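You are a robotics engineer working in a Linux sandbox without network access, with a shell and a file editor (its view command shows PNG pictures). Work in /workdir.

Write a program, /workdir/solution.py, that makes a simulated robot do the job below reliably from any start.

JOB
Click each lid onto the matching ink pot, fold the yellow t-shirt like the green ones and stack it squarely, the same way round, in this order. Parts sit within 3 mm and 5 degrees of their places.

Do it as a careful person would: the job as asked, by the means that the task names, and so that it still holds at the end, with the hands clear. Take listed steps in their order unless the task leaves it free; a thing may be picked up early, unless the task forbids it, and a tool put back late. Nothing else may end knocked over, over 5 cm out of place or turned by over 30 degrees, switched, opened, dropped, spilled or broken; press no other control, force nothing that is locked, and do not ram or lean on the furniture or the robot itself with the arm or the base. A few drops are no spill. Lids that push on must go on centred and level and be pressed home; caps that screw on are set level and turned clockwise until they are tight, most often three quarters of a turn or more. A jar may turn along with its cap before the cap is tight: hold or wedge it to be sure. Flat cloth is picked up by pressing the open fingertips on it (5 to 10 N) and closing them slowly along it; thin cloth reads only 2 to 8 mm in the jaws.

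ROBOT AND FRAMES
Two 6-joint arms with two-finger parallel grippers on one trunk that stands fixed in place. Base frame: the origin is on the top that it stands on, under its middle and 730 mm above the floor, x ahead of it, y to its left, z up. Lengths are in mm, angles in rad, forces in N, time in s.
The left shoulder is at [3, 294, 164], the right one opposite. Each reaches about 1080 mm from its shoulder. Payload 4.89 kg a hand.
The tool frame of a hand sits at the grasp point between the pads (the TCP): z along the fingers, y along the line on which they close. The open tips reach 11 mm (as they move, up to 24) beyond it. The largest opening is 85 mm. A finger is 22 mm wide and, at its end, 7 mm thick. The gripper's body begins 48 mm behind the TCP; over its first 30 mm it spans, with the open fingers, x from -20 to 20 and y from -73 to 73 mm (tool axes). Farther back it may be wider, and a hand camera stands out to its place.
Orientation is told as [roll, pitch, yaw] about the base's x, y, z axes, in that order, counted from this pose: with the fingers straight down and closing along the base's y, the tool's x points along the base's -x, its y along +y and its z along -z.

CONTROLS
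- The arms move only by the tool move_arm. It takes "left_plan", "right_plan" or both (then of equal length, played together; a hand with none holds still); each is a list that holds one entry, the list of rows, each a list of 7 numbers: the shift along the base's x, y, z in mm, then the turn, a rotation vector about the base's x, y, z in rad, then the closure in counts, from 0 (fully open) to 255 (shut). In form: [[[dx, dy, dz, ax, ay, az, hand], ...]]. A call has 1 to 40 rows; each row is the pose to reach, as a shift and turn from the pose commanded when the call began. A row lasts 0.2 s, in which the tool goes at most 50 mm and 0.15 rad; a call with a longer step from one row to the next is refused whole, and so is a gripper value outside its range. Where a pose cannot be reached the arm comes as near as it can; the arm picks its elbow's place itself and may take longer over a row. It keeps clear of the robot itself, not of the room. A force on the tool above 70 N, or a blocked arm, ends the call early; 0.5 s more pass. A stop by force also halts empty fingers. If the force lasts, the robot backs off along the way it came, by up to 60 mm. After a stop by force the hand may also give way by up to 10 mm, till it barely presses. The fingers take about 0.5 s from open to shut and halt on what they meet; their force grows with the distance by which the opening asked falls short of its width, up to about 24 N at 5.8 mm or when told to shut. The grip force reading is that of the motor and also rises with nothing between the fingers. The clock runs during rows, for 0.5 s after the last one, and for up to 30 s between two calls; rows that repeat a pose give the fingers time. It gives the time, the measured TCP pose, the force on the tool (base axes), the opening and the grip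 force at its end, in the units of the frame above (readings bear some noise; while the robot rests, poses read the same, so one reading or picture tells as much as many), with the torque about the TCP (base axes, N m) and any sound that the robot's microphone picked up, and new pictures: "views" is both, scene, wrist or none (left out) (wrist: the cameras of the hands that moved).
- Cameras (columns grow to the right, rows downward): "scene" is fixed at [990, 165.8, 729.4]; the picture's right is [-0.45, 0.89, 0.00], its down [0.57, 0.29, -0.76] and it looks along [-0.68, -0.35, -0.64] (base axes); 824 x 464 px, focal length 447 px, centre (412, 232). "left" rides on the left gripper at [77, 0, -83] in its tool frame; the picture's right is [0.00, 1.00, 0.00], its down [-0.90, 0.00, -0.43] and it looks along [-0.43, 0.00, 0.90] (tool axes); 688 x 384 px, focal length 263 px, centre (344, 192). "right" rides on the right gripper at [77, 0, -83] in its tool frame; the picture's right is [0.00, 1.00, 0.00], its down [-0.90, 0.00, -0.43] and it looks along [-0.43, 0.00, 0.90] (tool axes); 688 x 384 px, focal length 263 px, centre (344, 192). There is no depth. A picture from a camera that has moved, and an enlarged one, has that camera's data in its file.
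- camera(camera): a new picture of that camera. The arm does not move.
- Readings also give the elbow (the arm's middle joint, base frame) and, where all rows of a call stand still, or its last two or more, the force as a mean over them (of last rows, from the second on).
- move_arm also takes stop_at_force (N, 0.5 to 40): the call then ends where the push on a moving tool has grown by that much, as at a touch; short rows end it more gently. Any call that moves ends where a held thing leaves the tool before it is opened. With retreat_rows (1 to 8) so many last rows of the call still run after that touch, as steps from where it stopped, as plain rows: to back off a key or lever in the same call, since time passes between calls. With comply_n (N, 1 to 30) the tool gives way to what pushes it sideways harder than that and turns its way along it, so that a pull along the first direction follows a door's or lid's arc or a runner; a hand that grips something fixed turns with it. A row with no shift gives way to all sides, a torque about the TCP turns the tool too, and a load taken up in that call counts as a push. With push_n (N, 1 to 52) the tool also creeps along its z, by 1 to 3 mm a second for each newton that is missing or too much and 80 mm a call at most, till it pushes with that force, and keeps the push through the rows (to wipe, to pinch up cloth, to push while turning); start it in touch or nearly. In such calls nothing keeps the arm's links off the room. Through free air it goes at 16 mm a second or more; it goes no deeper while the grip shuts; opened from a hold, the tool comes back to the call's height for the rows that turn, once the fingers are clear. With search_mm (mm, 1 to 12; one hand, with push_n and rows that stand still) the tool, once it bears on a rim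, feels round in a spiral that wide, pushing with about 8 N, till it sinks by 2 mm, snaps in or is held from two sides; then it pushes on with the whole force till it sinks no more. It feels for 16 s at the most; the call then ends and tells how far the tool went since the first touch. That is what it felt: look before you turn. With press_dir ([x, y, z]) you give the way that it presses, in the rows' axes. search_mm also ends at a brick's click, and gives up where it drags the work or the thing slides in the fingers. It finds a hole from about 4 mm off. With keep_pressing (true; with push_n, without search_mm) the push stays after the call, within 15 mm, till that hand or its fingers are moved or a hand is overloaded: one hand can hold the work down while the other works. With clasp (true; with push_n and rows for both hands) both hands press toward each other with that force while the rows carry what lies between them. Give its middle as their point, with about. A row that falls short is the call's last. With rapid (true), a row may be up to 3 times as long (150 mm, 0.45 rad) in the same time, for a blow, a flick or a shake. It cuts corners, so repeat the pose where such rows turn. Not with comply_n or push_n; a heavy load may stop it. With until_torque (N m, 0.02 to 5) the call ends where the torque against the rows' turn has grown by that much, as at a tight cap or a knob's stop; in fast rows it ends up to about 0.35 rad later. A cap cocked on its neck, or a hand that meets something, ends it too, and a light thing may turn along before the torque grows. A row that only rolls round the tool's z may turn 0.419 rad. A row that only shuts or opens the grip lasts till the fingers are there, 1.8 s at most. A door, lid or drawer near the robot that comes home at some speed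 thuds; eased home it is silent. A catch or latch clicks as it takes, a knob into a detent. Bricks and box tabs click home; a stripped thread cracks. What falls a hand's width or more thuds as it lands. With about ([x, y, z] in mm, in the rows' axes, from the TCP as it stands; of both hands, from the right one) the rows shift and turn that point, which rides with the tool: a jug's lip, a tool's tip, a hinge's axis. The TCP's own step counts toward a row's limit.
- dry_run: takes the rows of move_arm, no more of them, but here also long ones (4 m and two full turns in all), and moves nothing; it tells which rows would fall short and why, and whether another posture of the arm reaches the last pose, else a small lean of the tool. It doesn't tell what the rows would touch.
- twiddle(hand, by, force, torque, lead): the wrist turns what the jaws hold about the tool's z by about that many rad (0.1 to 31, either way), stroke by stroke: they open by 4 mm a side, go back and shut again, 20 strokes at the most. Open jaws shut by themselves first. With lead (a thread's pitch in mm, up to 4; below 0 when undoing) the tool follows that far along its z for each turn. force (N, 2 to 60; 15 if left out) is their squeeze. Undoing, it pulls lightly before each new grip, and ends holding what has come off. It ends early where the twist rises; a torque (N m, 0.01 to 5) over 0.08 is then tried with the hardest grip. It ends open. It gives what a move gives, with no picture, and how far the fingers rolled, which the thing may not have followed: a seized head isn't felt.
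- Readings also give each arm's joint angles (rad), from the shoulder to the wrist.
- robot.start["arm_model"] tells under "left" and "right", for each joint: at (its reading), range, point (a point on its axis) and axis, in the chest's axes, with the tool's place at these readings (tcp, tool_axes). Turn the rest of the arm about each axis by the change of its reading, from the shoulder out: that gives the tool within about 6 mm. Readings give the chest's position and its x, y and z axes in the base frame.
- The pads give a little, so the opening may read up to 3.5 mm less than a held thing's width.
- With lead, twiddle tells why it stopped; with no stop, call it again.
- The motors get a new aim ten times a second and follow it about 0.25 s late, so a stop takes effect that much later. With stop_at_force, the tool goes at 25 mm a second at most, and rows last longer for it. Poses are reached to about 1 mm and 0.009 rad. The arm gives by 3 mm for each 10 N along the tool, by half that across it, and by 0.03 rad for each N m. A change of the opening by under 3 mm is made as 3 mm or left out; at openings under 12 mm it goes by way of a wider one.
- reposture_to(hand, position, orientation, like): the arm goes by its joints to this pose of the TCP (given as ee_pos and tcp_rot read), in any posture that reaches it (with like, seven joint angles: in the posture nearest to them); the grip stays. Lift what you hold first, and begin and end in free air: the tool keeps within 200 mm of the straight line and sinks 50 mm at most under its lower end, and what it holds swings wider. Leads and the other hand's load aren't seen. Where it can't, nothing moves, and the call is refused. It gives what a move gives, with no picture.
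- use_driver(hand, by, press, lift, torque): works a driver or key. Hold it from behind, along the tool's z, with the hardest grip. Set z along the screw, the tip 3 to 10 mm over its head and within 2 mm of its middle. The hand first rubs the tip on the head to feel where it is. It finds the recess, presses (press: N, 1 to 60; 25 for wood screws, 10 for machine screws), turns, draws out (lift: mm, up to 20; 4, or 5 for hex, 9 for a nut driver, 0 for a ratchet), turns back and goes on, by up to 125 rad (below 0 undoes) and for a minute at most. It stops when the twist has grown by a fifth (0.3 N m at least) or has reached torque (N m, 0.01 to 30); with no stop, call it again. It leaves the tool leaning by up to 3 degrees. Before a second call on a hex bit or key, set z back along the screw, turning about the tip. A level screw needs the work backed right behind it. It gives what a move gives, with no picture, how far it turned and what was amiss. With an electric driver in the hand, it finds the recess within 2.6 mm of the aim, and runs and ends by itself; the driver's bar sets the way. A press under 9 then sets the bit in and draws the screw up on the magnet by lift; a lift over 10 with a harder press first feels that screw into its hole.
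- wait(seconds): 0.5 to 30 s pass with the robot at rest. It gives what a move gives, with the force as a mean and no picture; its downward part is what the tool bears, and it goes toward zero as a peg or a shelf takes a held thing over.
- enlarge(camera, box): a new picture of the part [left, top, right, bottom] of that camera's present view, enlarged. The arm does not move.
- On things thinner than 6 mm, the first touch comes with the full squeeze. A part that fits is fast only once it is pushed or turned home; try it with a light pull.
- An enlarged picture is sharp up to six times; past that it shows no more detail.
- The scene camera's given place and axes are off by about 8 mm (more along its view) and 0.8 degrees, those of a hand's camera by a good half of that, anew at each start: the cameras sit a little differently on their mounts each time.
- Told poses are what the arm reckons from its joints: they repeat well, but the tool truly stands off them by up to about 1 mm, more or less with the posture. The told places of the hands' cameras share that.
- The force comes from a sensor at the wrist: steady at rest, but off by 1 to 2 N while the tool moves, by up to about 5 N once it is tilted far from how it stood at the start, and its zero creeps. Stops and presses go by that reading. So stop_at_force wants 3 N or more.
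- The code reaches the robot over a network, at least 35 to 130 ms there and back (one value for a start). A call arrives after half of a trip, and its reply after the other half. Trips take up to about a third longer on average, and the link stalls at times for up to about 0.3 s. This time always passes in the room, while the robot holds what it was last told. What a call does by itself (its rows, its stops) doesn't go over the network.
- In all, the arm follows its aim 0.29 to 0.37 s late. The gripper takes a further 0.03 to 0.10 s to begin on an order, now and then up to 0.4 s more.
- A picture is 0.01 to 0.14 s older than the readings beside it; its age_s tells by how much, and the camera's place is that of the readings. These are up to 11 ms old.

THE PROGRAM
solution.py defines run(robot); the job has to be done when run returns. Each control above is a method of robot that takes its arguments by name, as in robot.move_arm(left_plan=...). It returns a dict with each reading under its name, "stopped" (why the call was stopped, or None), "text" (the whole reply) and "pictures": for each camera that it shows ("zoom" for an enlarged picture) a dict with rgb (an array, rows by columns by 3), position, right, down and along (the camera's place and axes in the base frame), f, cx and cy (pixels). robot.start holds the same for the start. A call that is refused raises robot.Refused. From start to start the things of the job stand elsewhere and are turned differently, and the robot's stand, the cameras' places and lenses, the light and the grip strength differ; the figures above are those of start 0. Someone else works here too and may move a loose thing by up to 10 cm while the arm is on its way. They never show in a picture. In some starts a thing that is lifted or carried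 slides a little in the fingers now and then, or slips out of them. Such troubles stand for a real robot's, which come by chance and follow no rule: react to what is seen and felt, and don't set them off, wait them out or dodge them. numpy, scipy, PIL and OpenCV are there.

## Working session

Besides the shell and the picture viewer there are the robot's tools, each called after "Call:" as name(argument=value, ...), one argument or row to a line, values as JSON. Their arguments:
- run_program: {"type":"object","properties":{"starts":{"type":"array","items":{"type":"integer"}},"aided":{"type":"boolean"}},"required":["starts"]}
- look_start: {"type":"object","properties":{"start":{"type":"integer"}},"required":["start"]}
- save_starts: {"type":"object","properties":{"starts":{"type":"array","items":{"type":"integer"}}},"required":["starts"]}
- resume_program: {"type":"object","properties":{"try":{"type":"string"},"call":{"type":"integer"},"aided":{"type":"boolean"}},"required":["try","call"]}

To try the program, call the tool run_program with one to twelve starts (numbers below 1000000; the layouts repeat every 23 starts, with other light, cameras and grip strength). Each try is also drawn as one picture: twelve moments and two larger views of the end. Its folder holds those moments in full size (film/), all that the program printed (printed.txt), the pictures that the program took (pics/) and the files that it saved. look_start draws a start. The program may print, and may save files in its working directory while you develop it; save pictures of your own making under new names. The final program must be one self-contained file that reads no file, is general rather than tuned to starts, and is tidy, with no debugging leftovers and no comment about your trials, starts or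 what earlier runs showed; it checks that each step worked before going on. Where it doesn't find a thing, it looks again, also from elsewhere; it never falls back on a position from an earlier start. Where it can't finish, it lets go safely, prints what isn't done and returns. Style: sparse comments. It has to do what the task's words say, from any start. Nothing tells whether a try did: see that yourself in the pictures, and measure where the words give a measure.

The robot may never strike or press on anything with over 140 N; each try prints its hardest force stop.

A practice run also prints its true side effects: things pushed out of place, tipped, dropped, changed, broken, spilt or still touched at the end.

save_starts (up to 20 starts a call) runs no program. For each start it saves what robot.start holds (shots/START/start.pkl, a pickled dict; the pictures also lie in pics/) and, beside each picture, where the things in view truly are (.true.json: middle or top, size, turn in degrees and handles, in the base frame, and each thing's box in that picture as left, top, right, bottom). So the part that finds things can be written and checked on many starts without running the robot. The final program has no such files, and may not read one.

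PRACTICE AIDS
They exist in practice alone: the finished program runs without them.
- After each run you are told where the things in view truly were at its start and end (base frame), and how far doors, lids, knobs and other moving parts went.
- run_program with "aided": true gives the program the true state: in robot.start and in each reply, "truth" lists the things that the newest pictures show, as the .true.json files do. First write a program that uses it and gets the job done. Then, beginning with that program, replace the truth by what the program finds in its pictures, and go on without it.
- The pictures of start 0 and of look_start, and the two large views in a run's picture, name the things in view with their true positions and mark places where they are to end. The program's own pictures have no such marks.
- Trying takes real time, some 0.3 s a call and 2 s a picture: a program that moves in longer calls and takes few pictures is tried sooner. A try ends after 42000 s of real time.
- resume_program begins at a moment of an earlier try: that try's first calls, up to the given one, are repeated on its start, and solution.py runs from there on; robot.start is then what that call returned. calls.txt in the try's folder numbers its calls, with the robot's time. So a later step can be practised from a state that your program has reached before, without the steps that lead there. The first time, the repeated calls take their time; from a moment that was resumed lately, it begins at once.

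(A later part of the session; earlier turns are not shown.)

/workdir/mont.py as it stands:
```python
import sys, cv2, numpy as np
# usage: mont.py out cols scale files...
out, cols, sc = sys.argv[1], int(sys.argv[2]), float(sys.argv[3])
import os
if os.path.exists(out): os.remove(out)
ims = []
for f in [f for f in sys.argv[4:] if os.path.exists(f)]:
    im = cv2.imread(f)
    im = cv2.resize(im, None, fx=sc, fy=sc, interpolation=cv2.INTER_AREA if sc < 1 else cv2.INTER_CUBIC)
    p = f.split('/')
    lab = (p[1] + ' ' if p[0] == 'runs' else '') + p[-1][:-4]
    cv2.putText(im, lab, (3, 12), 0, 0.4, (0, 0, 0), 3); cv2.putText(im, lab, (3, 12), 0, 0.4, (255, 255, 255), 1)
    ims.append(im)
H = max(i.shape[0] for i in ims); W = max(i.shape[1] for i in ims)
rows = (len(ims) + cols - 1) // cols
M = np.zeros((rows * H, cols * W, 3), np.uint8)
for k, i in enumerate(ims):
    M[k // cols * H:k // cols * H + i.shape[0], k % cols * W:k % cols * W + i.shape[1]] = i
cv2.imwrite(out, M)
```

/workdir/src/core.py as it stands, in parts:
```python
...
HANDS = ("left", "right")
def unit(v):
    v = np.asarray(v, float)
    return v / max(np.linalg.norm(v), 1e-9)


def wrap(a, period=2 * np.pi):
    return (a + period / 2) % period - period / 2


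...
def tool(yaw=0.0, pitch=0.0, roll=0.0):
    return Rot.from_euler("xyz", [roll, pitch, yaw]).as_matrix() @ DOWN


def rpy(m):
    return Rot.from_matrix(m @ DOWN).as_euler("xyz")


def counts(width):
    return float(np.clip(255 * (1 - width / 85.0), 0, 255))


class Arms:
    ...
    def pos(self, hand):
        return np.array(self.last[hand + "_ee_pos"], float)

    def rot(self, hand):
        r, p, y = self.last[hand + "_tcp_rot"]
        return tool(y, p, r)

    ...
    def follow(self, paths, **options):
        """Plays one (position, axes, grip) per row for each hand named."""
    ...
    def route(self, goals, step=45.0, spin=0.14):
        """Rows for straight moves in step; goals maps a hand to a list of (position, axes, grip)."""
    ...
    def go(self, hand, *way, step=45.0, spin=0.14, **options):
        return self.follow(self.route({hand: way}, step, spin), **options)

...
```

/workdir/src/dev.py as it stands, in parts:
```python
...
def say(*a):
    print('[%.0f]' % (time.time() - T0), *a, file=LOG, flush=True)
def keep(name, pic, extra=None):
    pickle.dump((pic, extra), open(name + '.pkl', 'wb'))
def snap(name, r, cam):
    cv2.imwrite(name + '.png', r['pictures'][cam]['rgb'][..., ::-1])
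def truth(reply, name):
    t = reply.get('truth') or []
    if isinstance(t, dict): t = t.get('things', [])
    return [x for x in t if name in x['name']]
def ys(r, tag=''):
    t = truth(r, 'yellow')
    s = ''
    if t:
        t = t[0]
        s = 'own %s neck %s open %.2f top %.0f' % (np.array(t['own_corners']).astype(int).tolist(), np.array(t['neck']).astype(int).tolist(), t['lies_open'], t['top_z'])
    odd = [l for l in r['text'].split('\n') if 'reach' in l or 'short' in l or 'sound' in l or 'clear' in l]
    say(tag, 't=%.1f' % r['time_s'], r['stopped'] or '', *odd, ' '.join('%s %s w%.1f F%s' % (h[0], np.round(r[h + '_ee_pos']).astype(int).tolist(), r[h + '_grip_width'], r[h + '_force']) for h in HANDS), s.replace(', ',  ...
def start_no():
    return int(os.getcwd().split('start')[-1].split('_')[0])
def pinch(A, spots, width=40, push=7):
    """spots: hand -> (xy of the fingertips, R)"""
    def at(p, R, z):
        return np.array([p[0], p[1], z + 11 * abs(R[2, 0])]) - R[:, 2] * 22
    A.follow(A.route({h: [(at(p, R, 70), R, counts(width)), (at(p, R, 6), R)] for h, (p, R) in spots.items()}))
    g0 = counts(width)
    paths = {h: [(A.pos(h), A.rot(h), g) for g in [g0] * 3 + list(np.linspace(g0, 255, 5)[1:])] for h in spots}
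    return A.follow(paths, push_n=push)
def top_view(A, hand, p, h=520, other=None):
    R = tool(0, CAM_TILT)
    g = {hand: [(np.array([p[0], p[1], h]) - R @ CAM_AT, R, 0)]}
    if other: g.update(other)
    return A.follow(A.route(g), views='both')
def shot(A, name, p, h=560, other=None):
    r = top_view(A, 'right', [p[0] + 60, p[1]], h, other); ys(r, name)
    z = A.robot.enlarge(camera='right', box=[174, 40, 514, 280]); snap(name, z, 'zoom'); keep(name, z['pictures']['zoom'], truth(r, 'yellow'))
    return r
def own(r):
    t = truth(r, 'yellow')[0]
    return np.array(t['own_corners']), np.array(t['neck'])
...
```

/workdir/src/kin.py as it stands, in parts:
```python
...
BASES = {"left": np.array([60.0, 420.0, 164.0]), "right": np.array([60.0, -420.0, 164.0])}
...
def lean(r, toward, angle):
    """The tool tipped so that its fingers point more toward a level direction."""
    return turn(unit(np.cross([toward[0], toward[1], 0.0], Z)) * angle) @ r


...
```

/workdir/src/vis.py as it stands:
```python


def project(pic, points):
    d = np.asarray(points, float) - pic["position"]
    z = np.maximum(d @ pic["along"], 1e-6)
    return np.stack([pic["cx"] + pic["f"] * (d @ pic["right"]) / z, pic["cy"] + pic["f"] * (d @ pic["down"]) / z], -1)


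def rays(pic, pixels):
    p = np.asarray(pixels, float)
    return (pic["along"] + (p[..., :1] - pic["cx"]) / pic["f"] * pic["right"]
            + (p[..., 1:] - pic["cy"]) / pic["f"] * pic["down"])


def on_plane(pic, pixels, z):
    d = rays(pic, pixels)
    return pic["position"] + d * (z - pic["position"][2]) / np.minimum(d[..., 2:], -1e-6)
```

```bash
cd /workdir; R=$(ls -d runs/*/ | tail -1); cat $R/log.txt; python3 mont.py tmp/a.png 2 0.9 $R/s?.png $R/v?.png
```

```text
[458] start t=53.2  l [400, 200, 350] w40.9 F[0.2, -0.2, -0.1] r [574, -260, 452] w84.7 F[-0.5, 2.8, 0.6] own [[230,-384,40],[258,-122,11],[606,-83,7],[484,-397,1]] neck [663,-312,4] open 0.78 top 40
[553] pinch t=60.6  l [591, -96, 25] w3.2 F[-0.8, 0.8, 6.5] r [491, -441, 27] w3.2 F[1.2, -0.2, 6.6] own [[231,-384,40],[266,-113,10],[592,-85,10],[481,-398,1]] neck [658,-323,10] open 0.78 top 40
[623] up t=63.8  l [399, -49, 436] w3.2 F[0.5, 0.2, -0.8] r [399, -469, 437] w3.2 F[1.2, 0.8, -2.0] own [[355,-454,142],[361,-149,106],[400,-45,417],[396,-428,408]] neck [435,-269,325] open 0.21 top 441
[646] wide t=64.8  l [400, -36, 441] w3.2 F[0.3, -0.6, -0.4] r [401, -485, 441] w3.2 F[1.0, 1.3, -2.1] own [[371,-453,145],[374,-148,119],[401,-32,422],[398,-441,413]] neck [428,-270,346] open 0.17 top 445
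[738] laid t=69.0  l [620, -34, 34] w3.2 F[0.3, -0.2, -0.5] r [619, -484, 35] w3.2 F[0.5, 1.8, 0.5] own [[324,-448,7],[314,-131,8],[621,-31,16],[604,-444,11]] neck [564,-267,4] open 0.73 top 39
[776] v1 t=75.0  l [450, 200, 350] w35.1 F[0.6, -0.5, -0.1] r [575, -260, 452] w85.1 F[-0.9, 2.4, 0.3] own [[324,-448,7],[314,-131,8],[635,-36,4],[603,-442,10]] neck [562,-267,3] open 0.74 top 34
```

View /workdir/tmp/a.png

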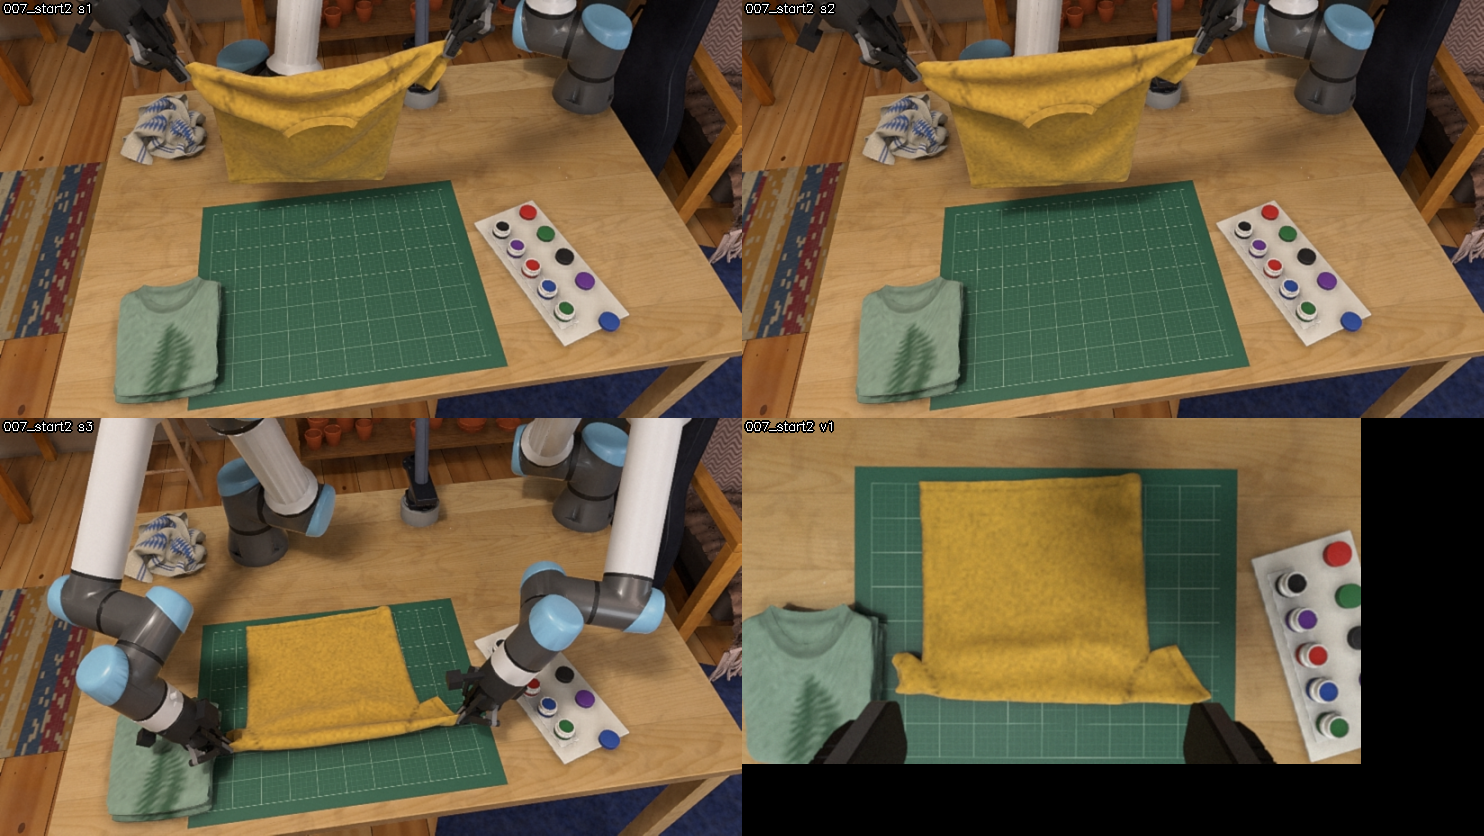

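```bash
cd /workdir; cat >> src/dev.py <<'E'
def yaw_of(d):
    return float(np.arctan2(d[1], d[0]))
def closing(hand, p, d, extra=0):
    """tool closing along d, nearest to the neutral roll"""
    w = np.asarray(p)[:2] - BASES[hand][:2]
    y = yaw_of(w) + wrap(yaw_of(d) - np.pi / 2 - yaw_of(w), np.pi)
    return tool(y)
def facing(pos, target):
    """tool axes that aim the hand camera from pos at target, camera on the upper side"""
    a = unit(np.asarray(target, float) - pos)
    return a
E
cat > src/e6.py <<'E'

def run(robot):
    A = Arms(robot); s = start_no()
    r = robot.start
    oc, neck = own(r); c = np.array(truth(r, 'yellow')[0]['centre'])
    e = unit(oc[2] - oc[3]); n = np.cross(Z, e)
    lobe3 = s in (2, 4, 1, 12, 7, 6)
    p = c + (e * -101 + n * -11 if lobe3 else e * 76 + n * -13)
    X = 430
    PARK = {'left': ([420, 250, 380], tool(0), 0), 'right': ([420, -520, 380], tool(0), 0)}
    shot(A, 'v0', c - [30, 0, 0], 380, {'left': [PARK['left']]})
    R = closing('right', p, n)
    r = pinch(A, {'right': (p, R)}, 50, 6); ys(r, 'lobe')
    if lobe3:
        r = A.go('right', ([p[0] + 40, p[1], 250],), ([c[0] + 20, -560, 560],), ([X, -70, 560],), ([X, -70, 500],), ([X, -400, 130],), (None, None, 0), ([X, -420, 260],))
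    else:
        r = A.go('right', ([p[0], p[1], 250],), ([c[0] + 20, -560, 560],), ([X, -400, 560],), ([X, -400, 500],), ([X, -70, 130],), (None, None, 0), ([X, -60, 260],))
    ys(r, 'laid')
    r = shot(A, 'v1', [X, -240])
    oc, neck = own(r); m = np.array(truth(r, 'yellow')[0]['centre'])
    hold, catch, k = ('left', 'right', 1) if lobe3 else ('right', 'left', 0)
    sg = -1 if lobe3 else 1
    d = unit((m - oc[k]) * [1, 1, 0]); p = oc[k] + 18 * d
    if lobe3: A.go('right', PARK['right'])
    R = closing(hold, p, np.cross(Z, d))
    r = pinch(A, {hold: (p, R)}, 45); ys(r, 'corner')
    H = np.array([370, -90, 550.]) if lobe3 else np.array([420, -330, 550.])
    RC = lean(tool(-np.pi / 2 if lobe3 else np.pi / 2), [0, -sg], 1.15)
    if not lobe3: RC = lean(tool(np.pi / 2), [0, -1], 1.15)
    C = H + [60, sg * 290, -220]
    r = A.follow(A.route({hold: [((A.pos(hold) + H) / 2,), (H,)], catch: [(A.pos(catch) + [0, 0, 1], RC), (C, RC)]}), views='both'); ys(r, 'hang')
    y0 = rpy(R)[2]
    w = H[:2] - BASES[hold][:2]; sgn = -np.sign(wrap(y0 - yaw_of(w)))
    data = []
    for i in range(5):
        if i: r = A.go(hold, (H, tool(y0 + sgn * i * np.pi / 4)), spin=0.27)
        r2 = robot.camera(camera=catch); ys(r if i else r2 and r, 'turn')
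        data.append((r2['pictures'][catch], truth(r2, 'yellow'), A.pos(hold), A.rot(hold)))
        snap('h%d' % i, r2, catch)
    keep('hang', data)
    oc, neck = own(r2)
    y1 = rpy(A.rot(hold))[2] + wrap(sg * np.pi / 2 - yaw_of(oc[1 - k] - H))
    y1 = yaw_of(w) + wrap(y1 - yaw_of(w)); y1 = np.clip(y1, yaw_of(w) - 2.7, yaw_of(w) + 2.7)
    yn = rpy(A.rot(hold))[2]; yn = yaw_of(w) + wrap(yn - yaw_of(w))
    RG = lean(tool(-np.pi / 2 if lobe3 else np.pi / 2), [0, -sg], 0.8)
    r = A.follow(A.route({hold: [(H, tool((yn + y1) / 2)), (H, tool(y1))], catch: [(H + [0, sg * 200, -200], RG, counts(60))]})); 
    r = robot.camera(camera=catch); snap('h5', r, catch); oc, neck = own(r); say('fin', oc[1 - k] - H)
    p = oc[1 - k] + RG[:, 2] * 4
    r = A.go(catch, (p - RG[:, 2] * 50,), (p,), step=30, views='wrist'); snap('h6', r, catch)
    r = A.go(catch, (None, None, 255)); ys(r, 'caught')
    RH = lean(tool(y1), [0, sg], 0.6)
    RS = {hold: RH, catch: RG}; Y = -240
    def pair(x, z, half, tilt=0):
        return {h: ([x, Y + (half if h == 'left' else -half), z], lean(RS[h], [1, 0], tilt if h == 'left' else 0)) for h in HANDS}
    def way(*ps): return {h: [q[h] for q in ps] for h in HANDS}
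    r = A.follow(A.route(way(pair(400, 480, 130))))
    r = A.follow(A.route(way(pair(400, 480, 175)), step=5), stop_at_force=3.5, views='scene'); ys(r, 'taut'); snap('s1', r, 'scene')
    half = (A.pos('left')[1] - A.pos('right')[1]) / 2 - 2
    if s in (1, 12, 13, 19):
        P = A.route(way(pair(400, 480, half)))
        for dz in (60, -20, 60, -20, 0, 0):
            for h in HANDS: P[h].append((np.array(pair(400, 480 + dz, half)[h][0]), RS[h], 255))
        r = A.follow(P, rapid=True, views='scene'); ys(r, 'shake'); snap('s2', r, 'scene')
    r = A.follow(A.route(way(pair(640, 470, half, .3), pair(640, 410, half, .3), pair(260, 40, half)))); ys(r, 'laid')
    r = A.follow(A.route({h: [(None, None, counts(25)), (None, None, counts(25)), (A.pos(h) - RS[h][:, 2] * 80,), PARK[h]] for h in HANDS}))
    r = shot(A, 'v2', [460, -240])
    oc, neck = own(r)
    r = top_view(A, 'right', neck - [10, 0, 0], 220); snap('n1', r, 'right')
E
cat src/core.py src/vis.py src/kin.py src/dev.py src/e6.py > solution.py
```

```text
(no output)
```

Call:
run_program(
  starts=[2,4,1,12,8,17,13,19],
  aided=true,
)

```text
start 2: the program ran to its end; ended at 71 s after 32 calls; force stops 0; side effects: none; picture: runs/008_start2/film.png
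truly, at the start (base frame, mm): ink pot strip middle [571.0, 111.0, 21.0], turned 107.0 degrees; green pot lid middle [486.0, 173.0, 11.0], turned 107.0 degrees; blue pot lid middle [697.0, 220.0, 11.0], turned -17.0 degrees; red pot lid middle [426.0, 154.0, 11.0], turned 107.0 degrees; purple pot lid middle [607.0, 210.0, 11.0], turned 107.0 degrees; black pot lid middle [547.0, 191.0, 11.0], turned 107.0 degrees; yellow t-shirt middle [323.0, -590.0, 33.0], its own corners (two of the hem, then the upper outer ends) [[276.0, -573.0, 1.0], [342.0, -577.0, 1.0], [409.0, -574.0, 1.0], [258.0, -628.0, 1.0]], the middle of its top edge [367.0, -587.0, 39.0], 18% lying open; inking mat middle [559.0, 151.0, 3.0], turned 107.0 degrees; folded green t-shirt middle [611.0, -579.0, 31.0], turned 93.0 degrees; folded green t-shirt middle [612.0, -584.0, 10.0], turned 90.0 degrees
truly, at the end (base frame, mm): ink pot strip middle [571.0, 111.0, 21.0], turned 107.0 degrees; green pot lid middle [486.0, 173.0, 11.0], turned 107.0 degrees; blue pot lid middle [697.0, 220.0, 11.0], turned -17.0 degrees; red pot lid middle [426.0, 154.0, 11.0], turned 107.0 degrees; purple pot lid middle [607.0, 210.0, 11.0], turned 107.0 degrees; black pot lid middle [547.0, 191.0, 11.0], turned 107.0 degrees; yellow t-shirt middle [446.0, -310.0, 19.0], its own corners (two of the hem, then the upper outer ends) [[496.0, -306.0, 21.0], [429.0, -82.0, 14.0], [441.0, -311.0, 3.0], [424.0, -414.0, 1.0]], the middle of its top edge [449.0, -312.0, 4.0], 31% lying open; folded green t-shirt middle [611.0, -579.0, 31.0], turned 93.0 degrees; folded green t-shirt middle [612.0, -584.0, 10.0], turned 90.0 degrees

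start 4: the program ran to its end; ended at 72 s after 32 calls; force stops 0; side effects: none; picture: runs/008_start4/film.png
truly, at the start (base frame, mm): ink pot strip middle [607.0, 89.0, 21.0], turned 90.0 degrees; green pot lid middle [546.0, 150.0, 11.0], turned 177.0 degrees; blue pot lid middle [763.0, 192.0, 10.0], turned -157.0 degrees; red pot lid middle [488.0, 190.0, 11.0], turned 165.0 degrees; purple pot lid middle [662.0, 162.0, 11.0], turned -152.0 degrees; black pot lid middle [606.0, 173.0, 11.0], turned 90.0 degrees; yellow t-shirt middle [362.0, -603.0, 33.0], its own corners (two of the hem, then the upper outer ends) [[317.0, -581.0, 1.0], [382.0, -592.0, 1.0], [449.0, -597.0, 1.0], [293.0, -633.0, 1.0]], the middle of its top edge [406.0, -605.0, 39.0], 18% lying open; inking mat middle [607.0, 131.0, 3.0], turned 90.0 degrees; folded green t-shirt middle [671.0, -627.0, 31.0], turned 94.0 degrees; folded green t-shirt middle [670.0, -633.0, 10.0], turned 91.0 degrees
truly, at the end (base frame, mm): ink pot strip middle [607.0, 89.0, 21.0], turned 90.0 degrees; green pot lid middle [546.0, 150.0, 11.0], turned 177.0 degrees; blue pot lid middle [763.0, 192.0, 10.0], turned -157.0 degrees; red pot lid middle [488.0, 190.0, 11.0], turned 165.0 degrees; purple pot lid middle [662.0, 162.0, 11.0], turned -152.0 degrees; black pot lid middle [606.0, 173.0, 11.0], turned 90.0 degrees; yellow t-shirt middle [435.0, -219.0, 8.0], its own corners (two of the hem, then the upper outer ends) [[255.0, -299.0, 15.0], [263.0, -85.0, 14.0], [494.0, -69.0, 1.0], [533.0, -372.0, 8.0]], the middle of its top edge [626.0, -206.0, 3.0], 77% lying open; inking mat middle [607.0, 131.0, 3.0], turned 90.0 degrees; folded green t-shirt middle [671.0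, -627.0, 31.0], turned 94.0 degrees; folded green t-shirt middle [670.0, -633.0, 10.0], turned 91.0 degrees

start 1: the program ran to its end; ended at 81 s after 33 calls; force stops 0; side effects: none; picture: runs/008_start1/film.png
truly, at the start (base frame, mm): ink pot strip middle [530.0, 91.0, 21.0], turned 93.0 degrees; green pot lid middle [462.0, 211.0, 10.0], turned -52.0 degrees; blue pot lid middle [652.0, 180.0, 11.0], turned 93.0 degrees; red pot lid middle [373.0, 165.0, 11.0], turned -83.0 degrees; purple pot lid middle [589.0, 178.0, 11.0], turned 93.0 degrees; black pot lid middle [531.0, 165.0, 11.0], turned 26.0 degrees; yellow t-shirt middle [280.0, -581.0, 33.0], its own corners (two of the hem, then the upper outer ends) [[230.0, -579.0, 1.0], [294.0, -563.0, 1.0], [357.0, -540.0, 1.0], [229.0, -636.0, 1.0]], the middle of its top edge [321.0, -566.0, 40.0], 19% lying open; inking mat middle [528.0, 133.0, 3.0], turned 93.0 degrees; folded green t-shirt middle [564.0, -623.0, 31.0], turned 83.0 degrees; folded green t-shirt middle [566.0, -620.0, 10.0], turned 81.0 degrees
truly, at the end (base frame, mm): ink pot strip middle [530.0, 91.0, 21.0], turned 93.0 degrees; green pot lid middle [462.0, 211.0, 10.0], turned -52.0 degrees; blue pot lid middle [652.0, 180.0, 11.0], turned 93.0 degrees; red pot lid middle [373.0, 165.0, 11.0], turned -83.0 degrees; purple pot lid middle [589.0, 178.0, 11.0], turned 93.0 degrees; black pot lid middle [531.0, 165.0, 11.0], turned 26.0 degrees; yellow t-shirt middle [409.0, -364.0, 21.0], its own corners (two of the hem, then the upper outer ends) [[269.0, -375.0, 21.0], [377.0, -311.0, 2.0], [376.0, -446.0, 33.0], [598.0, -367.0, 4.0]], the middle of its top edge [499.0, -412.0, 2.0], 29% lying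 open; folded green t-shirt middle [564.0, -623.0, 31.0], turned 83.0 degrees; folded green t-shirt middle [566.0, -620.0, 10.0], turned 81.0 degrees; inking mat middle [528.0, 133.0, 3.0], turned 93.0 degrees

start 12: the program ran to its end; ended at 89 s after 33 calls; force stops 0; side effects: none; picture: runs/008_start12/film.png
truly, at the start (base frame, mm): ink pot strip middle [515.0, 108.0, 21.0], turned 90.0 degrees; green pot lid middle [450.0, 218.0, 11.0], turned -4.0 degrees; blue pot lid middle [671.0, 235.0, 8.0], turned 46.0 degrees; red pot lid middle [354.0, 183.0, 10.0], turned 52.0 degrees; purple pot lid middle [578.0, 192.0, 11.0], turned 90.0 degrees; black pot lid middle [508.0, 172.0, 11.0], turned -178.0 degrees; yellow t-shirt middle [248.0, -655.0, 33.0], its own corners (two of the hem, then the upper outer ends) [[202.0, -638.0, 1.0], [267.0, -643.0, 1.0], [334.0, -640.0, 1.0], [183.0, -691.0, 1.0]], the middle of its top edge [292.0, -653.0, 39.0], 18% lying open; inking mat middle [515.0, 150.0, 3.0], turned 90.0 degrees; folded green t-shirt middle [569.0, -590.0, 31.0], turned 93.0 degrees; folded green t-shirt middle [569.0, -594.0, 10.0], turned 91.0 degrees
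truly, at the end (base frame, mm): ink pot strip middle [515.0, 108.0, 21.0], turned 90.0 degrees; green pot lid middle [450.0, 218.0, 11.0], turned -4.0 degrees; blue pot lid middle [671.0, 235.0, 8.0], turned 46.0 degrees; red pot lid middle [354.0, 183.0, 10.0], turned 52.0 degrees; purple pot lid middle [578.0, 192.0, 11.0], turned 90.0 degrees; black pot lid middle [508.0, 172.0, 11.0], turned -178.0 degrees; yellow t-shirt middle [443.0, -217.0, 6.0], its own corners (two of the hem, then the upper outer ends) [[243.0, -388.0, 17.0], [312.0, -112.0, 10.0], [504.0, -29.0, 1.0], [550.0, -427.0, 1.0]], the middle of its top edge [634.0, -199.0, 2.0], 85% lying open; inking mat middle [515.0, 150.0, 3.0], turned 90.0 degrees; folded green t-shirt middle [569.0, -590.0, 31.0], turned 93.0 degrees; folded green t-shirt middle [569.0, -594.0, 10.0], turned 91.0 degrees

start 8: the program ran to its end; ended at 71 s after 30 calls; force stops 0; side effects: none; picture: runs/008_start8/film.png
truly, at the start (base frame, mm): ink pot strip middle [618.0, 74.0, 21.0], turned 94.0 degrees; green pot lid middle [551.0, 194.0, 10.0], turned -86.0 degrees; blue pot lid middle [731.0, 201.0, 11.0], turned 19.0 degrees; red pot lid middle [499.0, 133.0, 11.0], turned 46.0 degrees; purple pot lid middle [685.0, 139.0, 11.0], turned -173.0 degrees; black pot lid middle [612.0, 158.0, 11.0], turned 94.0 degrees; yellow t-shirt middle [408.0, -661.0, 33.0], its own corners (two of the hem, then the upper outer ends) [[362.0, -642.0, 1.0], [427.0, -649.0, 1.0], [494.0, -649.0, 1.0], [341.0, -695.0, 1.0]], the middle of its top edge [452.0, -661.0, 39.0], 19% lying open; folded green t-shirt middle [663.0, -575.0, 31.0], turned 92.0 degrees; folded green t-shirt middle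 [664.0, -580.0, 10.0], turned 90.0 degrees; inking mat middle [615.0, 116.0, 3.0], turned 94.0 degrees
truly, at the end (base frame, mm): ink pot strip middle [618.0, 74.0, 21.0], turned 94.0 degrees; green pot lid middle [551.0, 194.0, 10.0], turned -86.0 degrees; blue pot lid middle [731.0, 201.0, 11.0], turned 19.0 degrees; red pot lid middle [499.0, 133.0, 11.0], turned 46.0 degrees; purple pot lid middle [685.0, 139.0, 11.0], turned -173.0 degrees; black pot lid middle [612.0, 158.0, 11.0], turned 94.0 degrees; yellow t-shirt middle [377.0, -294.0, 10.0], its own corners (two of the hem, then the upper outer ends) [[327.0, -303.0, 15.0], [230.0, -82.0, 8.0], [497.0, -159.0, 1.0], [459.0, -417.0, 23.0]], the middle of its top edge [545.0, -372.0, 13.0], 61% lying open; folded green t-shirt middle [663.0, -575.0, 31.0], turned 92.0 degrees; folded green t-shirt middle [664.0, -580.0, 10.0], turned 90.0 degrees; inking mat middle [615.0, 116.0, 3.0], turned 94.0 degrees

start 17: the program ran to its end; ended at 68 s after 30 calls; force stops 1, the hardest at 101 N; side effects: none; picture: runs/008_start17/film.png
truly, at the start (base frame, mm): ink pot strip middle [608.0, 71.0, 21.0], turned 74.0 degrees; green pot lid middle [576.0, 208.0, 10.0], turned 67.0 degrees; blue pot lid middle [753.0, 117.0, 11.0], turned 74.0 degrees; red pot lid middle [515.0, 224.0, 10.0], turned 174.0 degrees; purple pot lid middle [692.0, 134.0, 11.0], turned 74.0 degrees; black pot lid middle [641.0, 187.0, 10.0], turned -6.0 degrees; yellow t-shirt middle [347.0, -614.0, 33.0], its own corners (two of the hem, then the upper outer ends) [[298.0, -603.0, 1.0], [363.0, -599.0, 1.0], [430.0, -588.0, 1.0], [287.0, -659.0, 1.0]], the middle of its top edge [389.0, -606.0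, 40.0], 18% lying open; inking mat middle [620.0, 112.0, 3.0], turned 74.0 degrees; folded green t-shirt middle [663.0, -640.0, 31.0], turned 89.0 degrees; folded green t-shirt middle [664.0, -641.0, 10.0], turned 86.0 degrees
truly, at the end (base frame, mm): ink pot strip middle [608.0, 71.0, 21.0], turned 74.0 degrees; green pot lid middle [576.0, 208.0, 10.0], turned 67.0 degrees; blue pot lid middle [753.0, 117.0, 11.0], turned 74.0 degrees; purple pot lid middle [692.0, 134.0, 11.0], turned 74.0 degrees; black pot lid middle [641.0, 187.0, 10.0], turned -6.0 degrees; yellow t-shirt middle [488.0, -162.0, 31.0], its own corners (two of the hem, then the upper outer ends) [[400.0, -225.0, 4.0], [438.0, -93.0, 2.0], [458.0, -166.0, 1.0], [566.0, -214.0, 1.0]], the middle of its top edge [506.0, -50.0, 7.0], 21% lying open; inking mat middle [620.0, 112.0, 3.0], turned 74.0 degrees

start 13: the program ran to its end; ended at 67 s after 31 calls; force stops 0; side effects: none; picture: runs/008_start13/film.png
truly, at the start (base frame, mm): ink pot strip middle [527.0, 63.0, 21.0], turned 80.0 degrees; green pot lid middle [478.0, 179.0, 11.0], turned 126.0 degrees; blue pot lid middle [725.0, 151.0, 9.0], turned 110.0 degrees; red pot lid middle [410.0, 188.0, 11.0], turned -160.0 degrees; purple pot lid middle [644.0, 187.0, 11.0], turned -167.0 degrees; black pot lid middle [570.0, 181.0, 11.0], turned -73.0 degrees; yellow t-shirt middle [301.0, -618.0, 33.0], its own corners (two of the hem, then the upper outer ends) [[252.0, -607.0, 1.0], [317.0, -603.0, 1.0], [383.0, -591.0, 1.0], [241.0, -663.0, 1.0]], the middle of its top edge [343.0, -610.0, 40.0], 18% lying open; folded green t-shirt middle [610.0, -588.0, 31.0], turned 94.0 degrees; inking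 mat middle [560.0, 142.0, 3.0], turned 90.0 degrees; folded green t-shirt middle [609.0, -594.0, 10.0], turned 92.0 degrees
truly, at the end (base frame, mm): ink pot strip middle [527.0, 63.0, 21.0], turned 80.0 degrees; green pot lid middle [478.0, 179.0, 11.0], turned 126.0 degrees; blue pot lid middle [725.0, 151.0, 9.0], turned 110.0 degrees; red pot lid middle [410.0, 188.0, 11.0], turned -160.0 degrees; purple pot lid middle [644.0, 187.0, 11.0], turned -167.0 degrees; black pot lid middle [570.0, 181.0, 11.0], turned -73.0 degrees; yellow t-shirt middle [353.0, -184.0, 12.0], its own corners (two of the hem, then the upper outer ends) [[295.0, -435.0, 11.0], [246.0, -155.0, 42.0], [527.0, -131.0, 2.0], [405.0, -142.0, 11.0]], the middle of its top edge [355.0, -77.0, 2.0], 37% lying open; inking mat middle [560.0, 142.0, 3.0], turned 90.0 degrees

start 19: the program ran to its end; ended at 68 s after 31 calls; force stops 0; side effects: none; picture: runs/008_start19/film.png
truly, at the start (base frame, mm): ink pot strip middle [393.0, 76.0, 21.0], turned -80.0 degrees; green pot lid middle [488.0, 225.0, 9.0], turned -116.0 degrees; blue pot lid middle [672.0, 122.0, 10.0], turned 66.0 degrees; red pot lid middle [352.0, 210.0, 9.0], turned 179.0 degrees; purple pot lid middle [607.0, 94.0, 11.0], turned 56.0 degrees; black pot lid middle [667.0, 209.0, 9.0], turned -73.0 degrees; yellow t-shirt middle [273.0, -591.0, 33.0], its own corners (two of the hem, then the upper outer ends) [[229.0, -567.0, 1.0], [293.0, -581.0, 1.0], [360.0, -588.0, 1.0], [203.0, -618.0, 1.0]], the middle of its top edge [316.0, -595.0, 39.0], 18% lying open; folded green t-shirt middle [559.0, -629.0, 31.0], turned 95.0 degrees; folded green t-shirt middle [559.0, -635.0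, 10.0], turned 92.0 degrees; inking mat middle [510.0, 139.0, 3.0], turned 87.0 degrees
truly, at the end (base frame, mm): ink pot strip middle [393.0, 76.0, 21.0], turned -80.0 degrees; green pot lid middle [488.0, 225.0, 9.0], turned -116.0 degrees; blue pot lid middle [672.0, 122.0, 10.0], turned 66.0 degrees; red pot lid middle [352.0, 210.0, 9.0], turned 179.0 degrees; purple pot lid middle [607.0, 94.0, 11.0], turned 56.0 degrees; black pot lid middle [667.0, 209.0, 9.0], turned -73.0 degrees; yellow t-shirt middle [384.0, -274.0, 11.0], its own corners (two of the hem, then the upper outer ends) [[268.0, -315.0, 17.0], [269.0, -157.0, 24.0], [529.0, -110.0, 1.0], [446.0, -363.0, 23.0]], the middle of its top edge [542.0, -358.0, 4.0], 55% lying open; folded green t-shirt middle [559.0, -629.0, 31.0], turned 95.0 degrees; folded green t-shirt middle [559.0, -635.0, 10.0], turned 92.0 degrees; inking mat middle [510.0, 139.0, 3.0], turned 87.0 degrees
```

```bash
cd /workdir; for s in 2 8; do cat runs/008_start$s/log.txt | cut -c1-250; done; python3 mont.py tmp/a.png 4 0.62 runs/008_start{2,4,1,12,8,17,13,19}/v1.png runs/008_start{2,4,1,12,8,17,13,19}/v2.png
```

```text
[3] v0 t=2.0  l [420, 250, 379] w85.1 F[0.2, -0.2, 0.1] r [387, -590, 272] w85.1 F[-0.6, 2.3, 0.5] own [[276,-573,1],[342,-577,1],[409,-574,1],[258,-628,1]] neck [367,-587,39] open 0.18 top 111
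[120] lobe t=11.8  l [420, 250, 379] w85.1 F[0.6, -0.2, 0.2] r [232, -635, 24] w4.0 F[-1.3, -1.5, 5.0] own [[276,-573,1],[342,-577,1],[409,-574,1],[253,-627,1]] neck [369,-588,36] open 0.18 top 111
[293] laid t=22.3  l [420, 250, 379] w85.1 F[0.3, -0.5, 0.4] r [430, -420, 260] w85.1 F[-0.3, 0.2, -0.7] own [[387,-168,19],[484,-73,7],[450,-108,1],[421,-391,18]] neck [469,-286,2] open 0.27 top 69
[299] v1 t=24.5  l [420, 250, 379] w85.1 F[0.3, -0.3, 0.4] r [524, -240, 452] w85.1 F[-1.0, 2.5, 0.0] own [[387,-168,19],[484,-73,7],[450,-108,1],[421,-391,18]] neck [469,-286,2] open 0.27 top 69
[391] corner t=34.1  l [482, -91, 26] w3.6 F[1.0, 1.2, 8.6] r [420, -520, 380] w85.1 F[0.5, 0.3, -0.8] own [[388,-167,20],[484,-79,9],[457,-117,1],[421,-391,18]] neck [469,-286,2] open 0.26 top 69
[475] hang t=39.0  l [369, -89, 547] w3.6 F[0.4, -0.4, -1.1] r [430, -380, 330] w85.1 F[3.5, 0.6, -1.6] own [[360,-72,260],[371,-77,530],[327,-129,216],[419,-61,73]] neck [343,-154,121] open 0.11 top 541
[477] turn t=39.0  l [369, -89, 547] w3.6 F[0.4, -0.4, -1.1] r [430, -380, 330] w85.1 F[3.5, 0.6, -1.6] own [[360,-72,260],[371,-77,530],[327,-129,216],[419,-61,73]] neck [343,-154,121] open 0.11 top 541
[493] turn t=40.5  l [370, -90, 550] w3.6 F[0.5, 0.1, -0.7] r [430, -380, 330] w85.1 F[3.5, 0.5, -1.7] own [[377,-42,265],[362,-79,533],[350,-110,212],[450,-30,76]] neck [372,-131,120] open 0.13 top 544
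[509] turn t=42.0  l [370, -90, 550] w3.6 F[0.4, -0.2, -0.5] r [430, -380, 330] w85.1 F[3.4, 0.7, -1.6] own [[353,-36,264],[357,-87,533],[362,-111,211],[427,-5,73]] neck [387,-125,119] open 0.12 top 544
[527] turn t=43.5  l [370, -90, 550] w3.6 F[0.4, -0.1, -0.5] r [430, -380, 330] w85.1 F[3.6, 0.6, -1.3] own [[320,-69,264],[360,-96,533],[379,-113,211],[345,6,73]] neck [407,-104,119] open 0.12 top 544
[544] turn t=45.0  l [370, -90, 550] w3.6 F[0.5, 0.0, -0.6] r [430, -380, 330] w85.1 F[3.5, 0.7, -1.6] own [[323,-113,263],[367,-100,533],[394,-98,210],[283,-42,72]] neck [408,-72,119] open 0.13 top 544
[653] fin [   3.  -42. -287.]
[803] caught t=58.6  l [370, -91, 550] w3.2 F[0.1, -0.6, -0.6] r [372, -129, 260] w6.5 F[2.5, 0.8, -1.4] own [[373,-125,259],[383,-100,533],[388,-44,210],[346,-142,68]] neck [378,-20,119] open 0.10 top 544
[995] taut t=63.1 stopped in row 8 (left hand): the force on the tool changed by as much as was asked; the commanded pose now lies on the row's line, as far along as the tool got left hand out of reach, approached as far as the arm can: row 7 (row 7:
[1037] laid t=64.1  left hand out of reach, approached as far as the arm can: row 1 (row 1: joint 6 at its end (1 is at the shoulder); short by 21.0 mm and 0.035 rad) l [416, -89, 479] w3.2 F[0.5, -1.5, -0.6] r [441, -392, 479] w6.5 F[1.9, 2.7, -2.4]
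[1098] v2 t=68.8  l [416, -80, 495] w25.3 F[0.7, 0.6, -1.0] r [554, -240, 452] w84.7 F[-0.4, 2.2, 1.4] own [[496,-306,21],[429,-82,14],[441,-311,3],[424,-414,1]] neck [449,-312,4] open 0.31 top 72
[3] v0 t=2.3  l [420, 250, 380] w85.2 F[-0.1, 0.1, -0.2] r [472, -661, 272] w85.2 F[-0.1, -0.8, 0.8] own [[362,-642,1],[427,-649,1],[494,-649,1],[341,-695,1]] neck [452,-661,39] open 0.19 top 111
[225] lobe t=12.2  l [420, 250, 380] w85.2 F[0.4, 0.1, -0.1] r [485, -652, 31] w8.1 F[-1.6, 1.6, 7.2] own [[362,-641,2],[428,-652,2],[498,-650,1],[341,-696,1]] neck [459,-667,31] open 0.18 top 97
[418] laid t=20.3  l [420, 250, 380] w85.2 F[0.4, 0.3, -0.2] r [429, -60, 258] w85.2 F[0.6, 0.3, 0.0] own [[417,-371,3],[435,-253,3],[448,1,14],[382,-315,1]] neck [425,-131,2] open 0.29 top 56
[421] v1 t=22.4  l [420, 250, 380] w85.2 F[0.2, 0.0, -0.3] r [524, -240, 452] w85.2 F[0.1, -1.3, 0.6] own [[417,-371,3],[435,-253,3],[448,1,14],[382,-315,1]] neck [425,-131,2] open 0.29 top 56
[574] corner t=34.0  l [420, 250, 380] w85.2 F[0.2, 0.0, -0.1] r [416, -353, 31] w7.5 F[-0.8, -0.5, 6.5] own [[428,-377,1],[438,-254,2],[445,0,14],[396,-313,1]] neck [425,-132,2] open 0.28 top 55
[684] hang t=38.9  l [480, -39, 330] w85.2 F[-2.6, 0.9, 1.3] r [419, -330, 548] w6.9 F[0.4, 0.9, -0.7] own [[434,-352,519],[405,-336,254],[471,-246,178],[425,-359,358]] neck [399,-276,285] open 0.13 top 539
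[687] turn t=38.9  l [480, -39, 330] w85.2 F[-2.6, 0.9, 1.3] r [419, -330, 548] w6.9 F[0.4, 0.9, -0.7] own [[434,-352,519],[405,-336,254],[471,-246,178],[425,-359,358]] neck [399,-276,285] open 0.13 top 539
[729] turn t=40.3  l [480, -39, 330] w85.2 F[-2.1, 0.8, 1.3] r [420, -330, 550] w6.3 F[0.1, -0.5, -1.5] own [[415,-356,524],[410,-350,249],[504,-316,166],[417,-377,359]] neck [430,-288,276] open 0.13 top 540
[775] turn t=41.6  l [480, -39, 330] w85.2 F[-2.0, 1.0, 1.0] r [420, -330, 549] w6.0 F[0.0, -0.7, -0.4] own [[397,-345,524],[402,-347,244],[487,-371,158],[384,-366,356]] neck [456,-299,271] open 0.13 top 539
[843] turn t=43.7  l [480, -39, 330] w85.2 F[-2.3, 0.6, 1.1] r [420, -329, 550] w4.8 F[0.6, -0.2, -0.3] own [[393,-322,525],[396,-334,244],[471,-382,155],[369,-329,357]] neck [465,-316,272] open 0.12 top 541
[891] turn t=45.1  l [480, -39, 330] w85.2 F[-2.0, 0.6, 1.0] r [420, -331, 550] w4.8 F[0.0, -0.2, -0.2] own [[407,-305,527],[402,-318,241],[379,-390,156],[384,-292,357]] neck [454,-371,270] open 0.12 top 540
[979] fin [   2.   26. -307.]
[1117] caught t=51.1  l [422, -307, 240] w2.4 F[-1.6, 0.6, 0.9] r [420, -330, 551] w4.8 F[0.4, 0.1, -1.3] own [[433,-303,530],[421,-320,239],[363,-349,154],[413,-302,347]] neck [427,-378,271] open 0.11 top 541
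[1311] taut t=55.8 stopped in row 10 (left hand): the force on the tool changed by as much as was asked; the commanded pose now lies on the row's line, as far along as the tool got l [400, -77, 480] w2.1 F[-1.8, -2.3, -0.1] r [400, -403, 479] w4.5 F[
[1473] laid t=60.5  right hand out of reach, approached as far as the arm can: row 20 (row 20: the arm would meet the robot's body; short by 44.0 mm and 0.0 rad) l [261, -78, 40] w2.1 F[-1.4, -1.6, 0.7] r [292, -401, 72] w4.5 F[1.1, 1.0, 1.2] own [[3
[1516] v2 t=68.0  l [420, 250, 380] w85.2 F[0.2, 0.0, 0.0] r [554, -239, 452] w85.2 F[-0.5, -0.8, 0.8] own [[327,-303,15],[230,-82,8],[497,-159,1],[459,-417,23]] neck [545,-372,13] open 0.61 top 49
```

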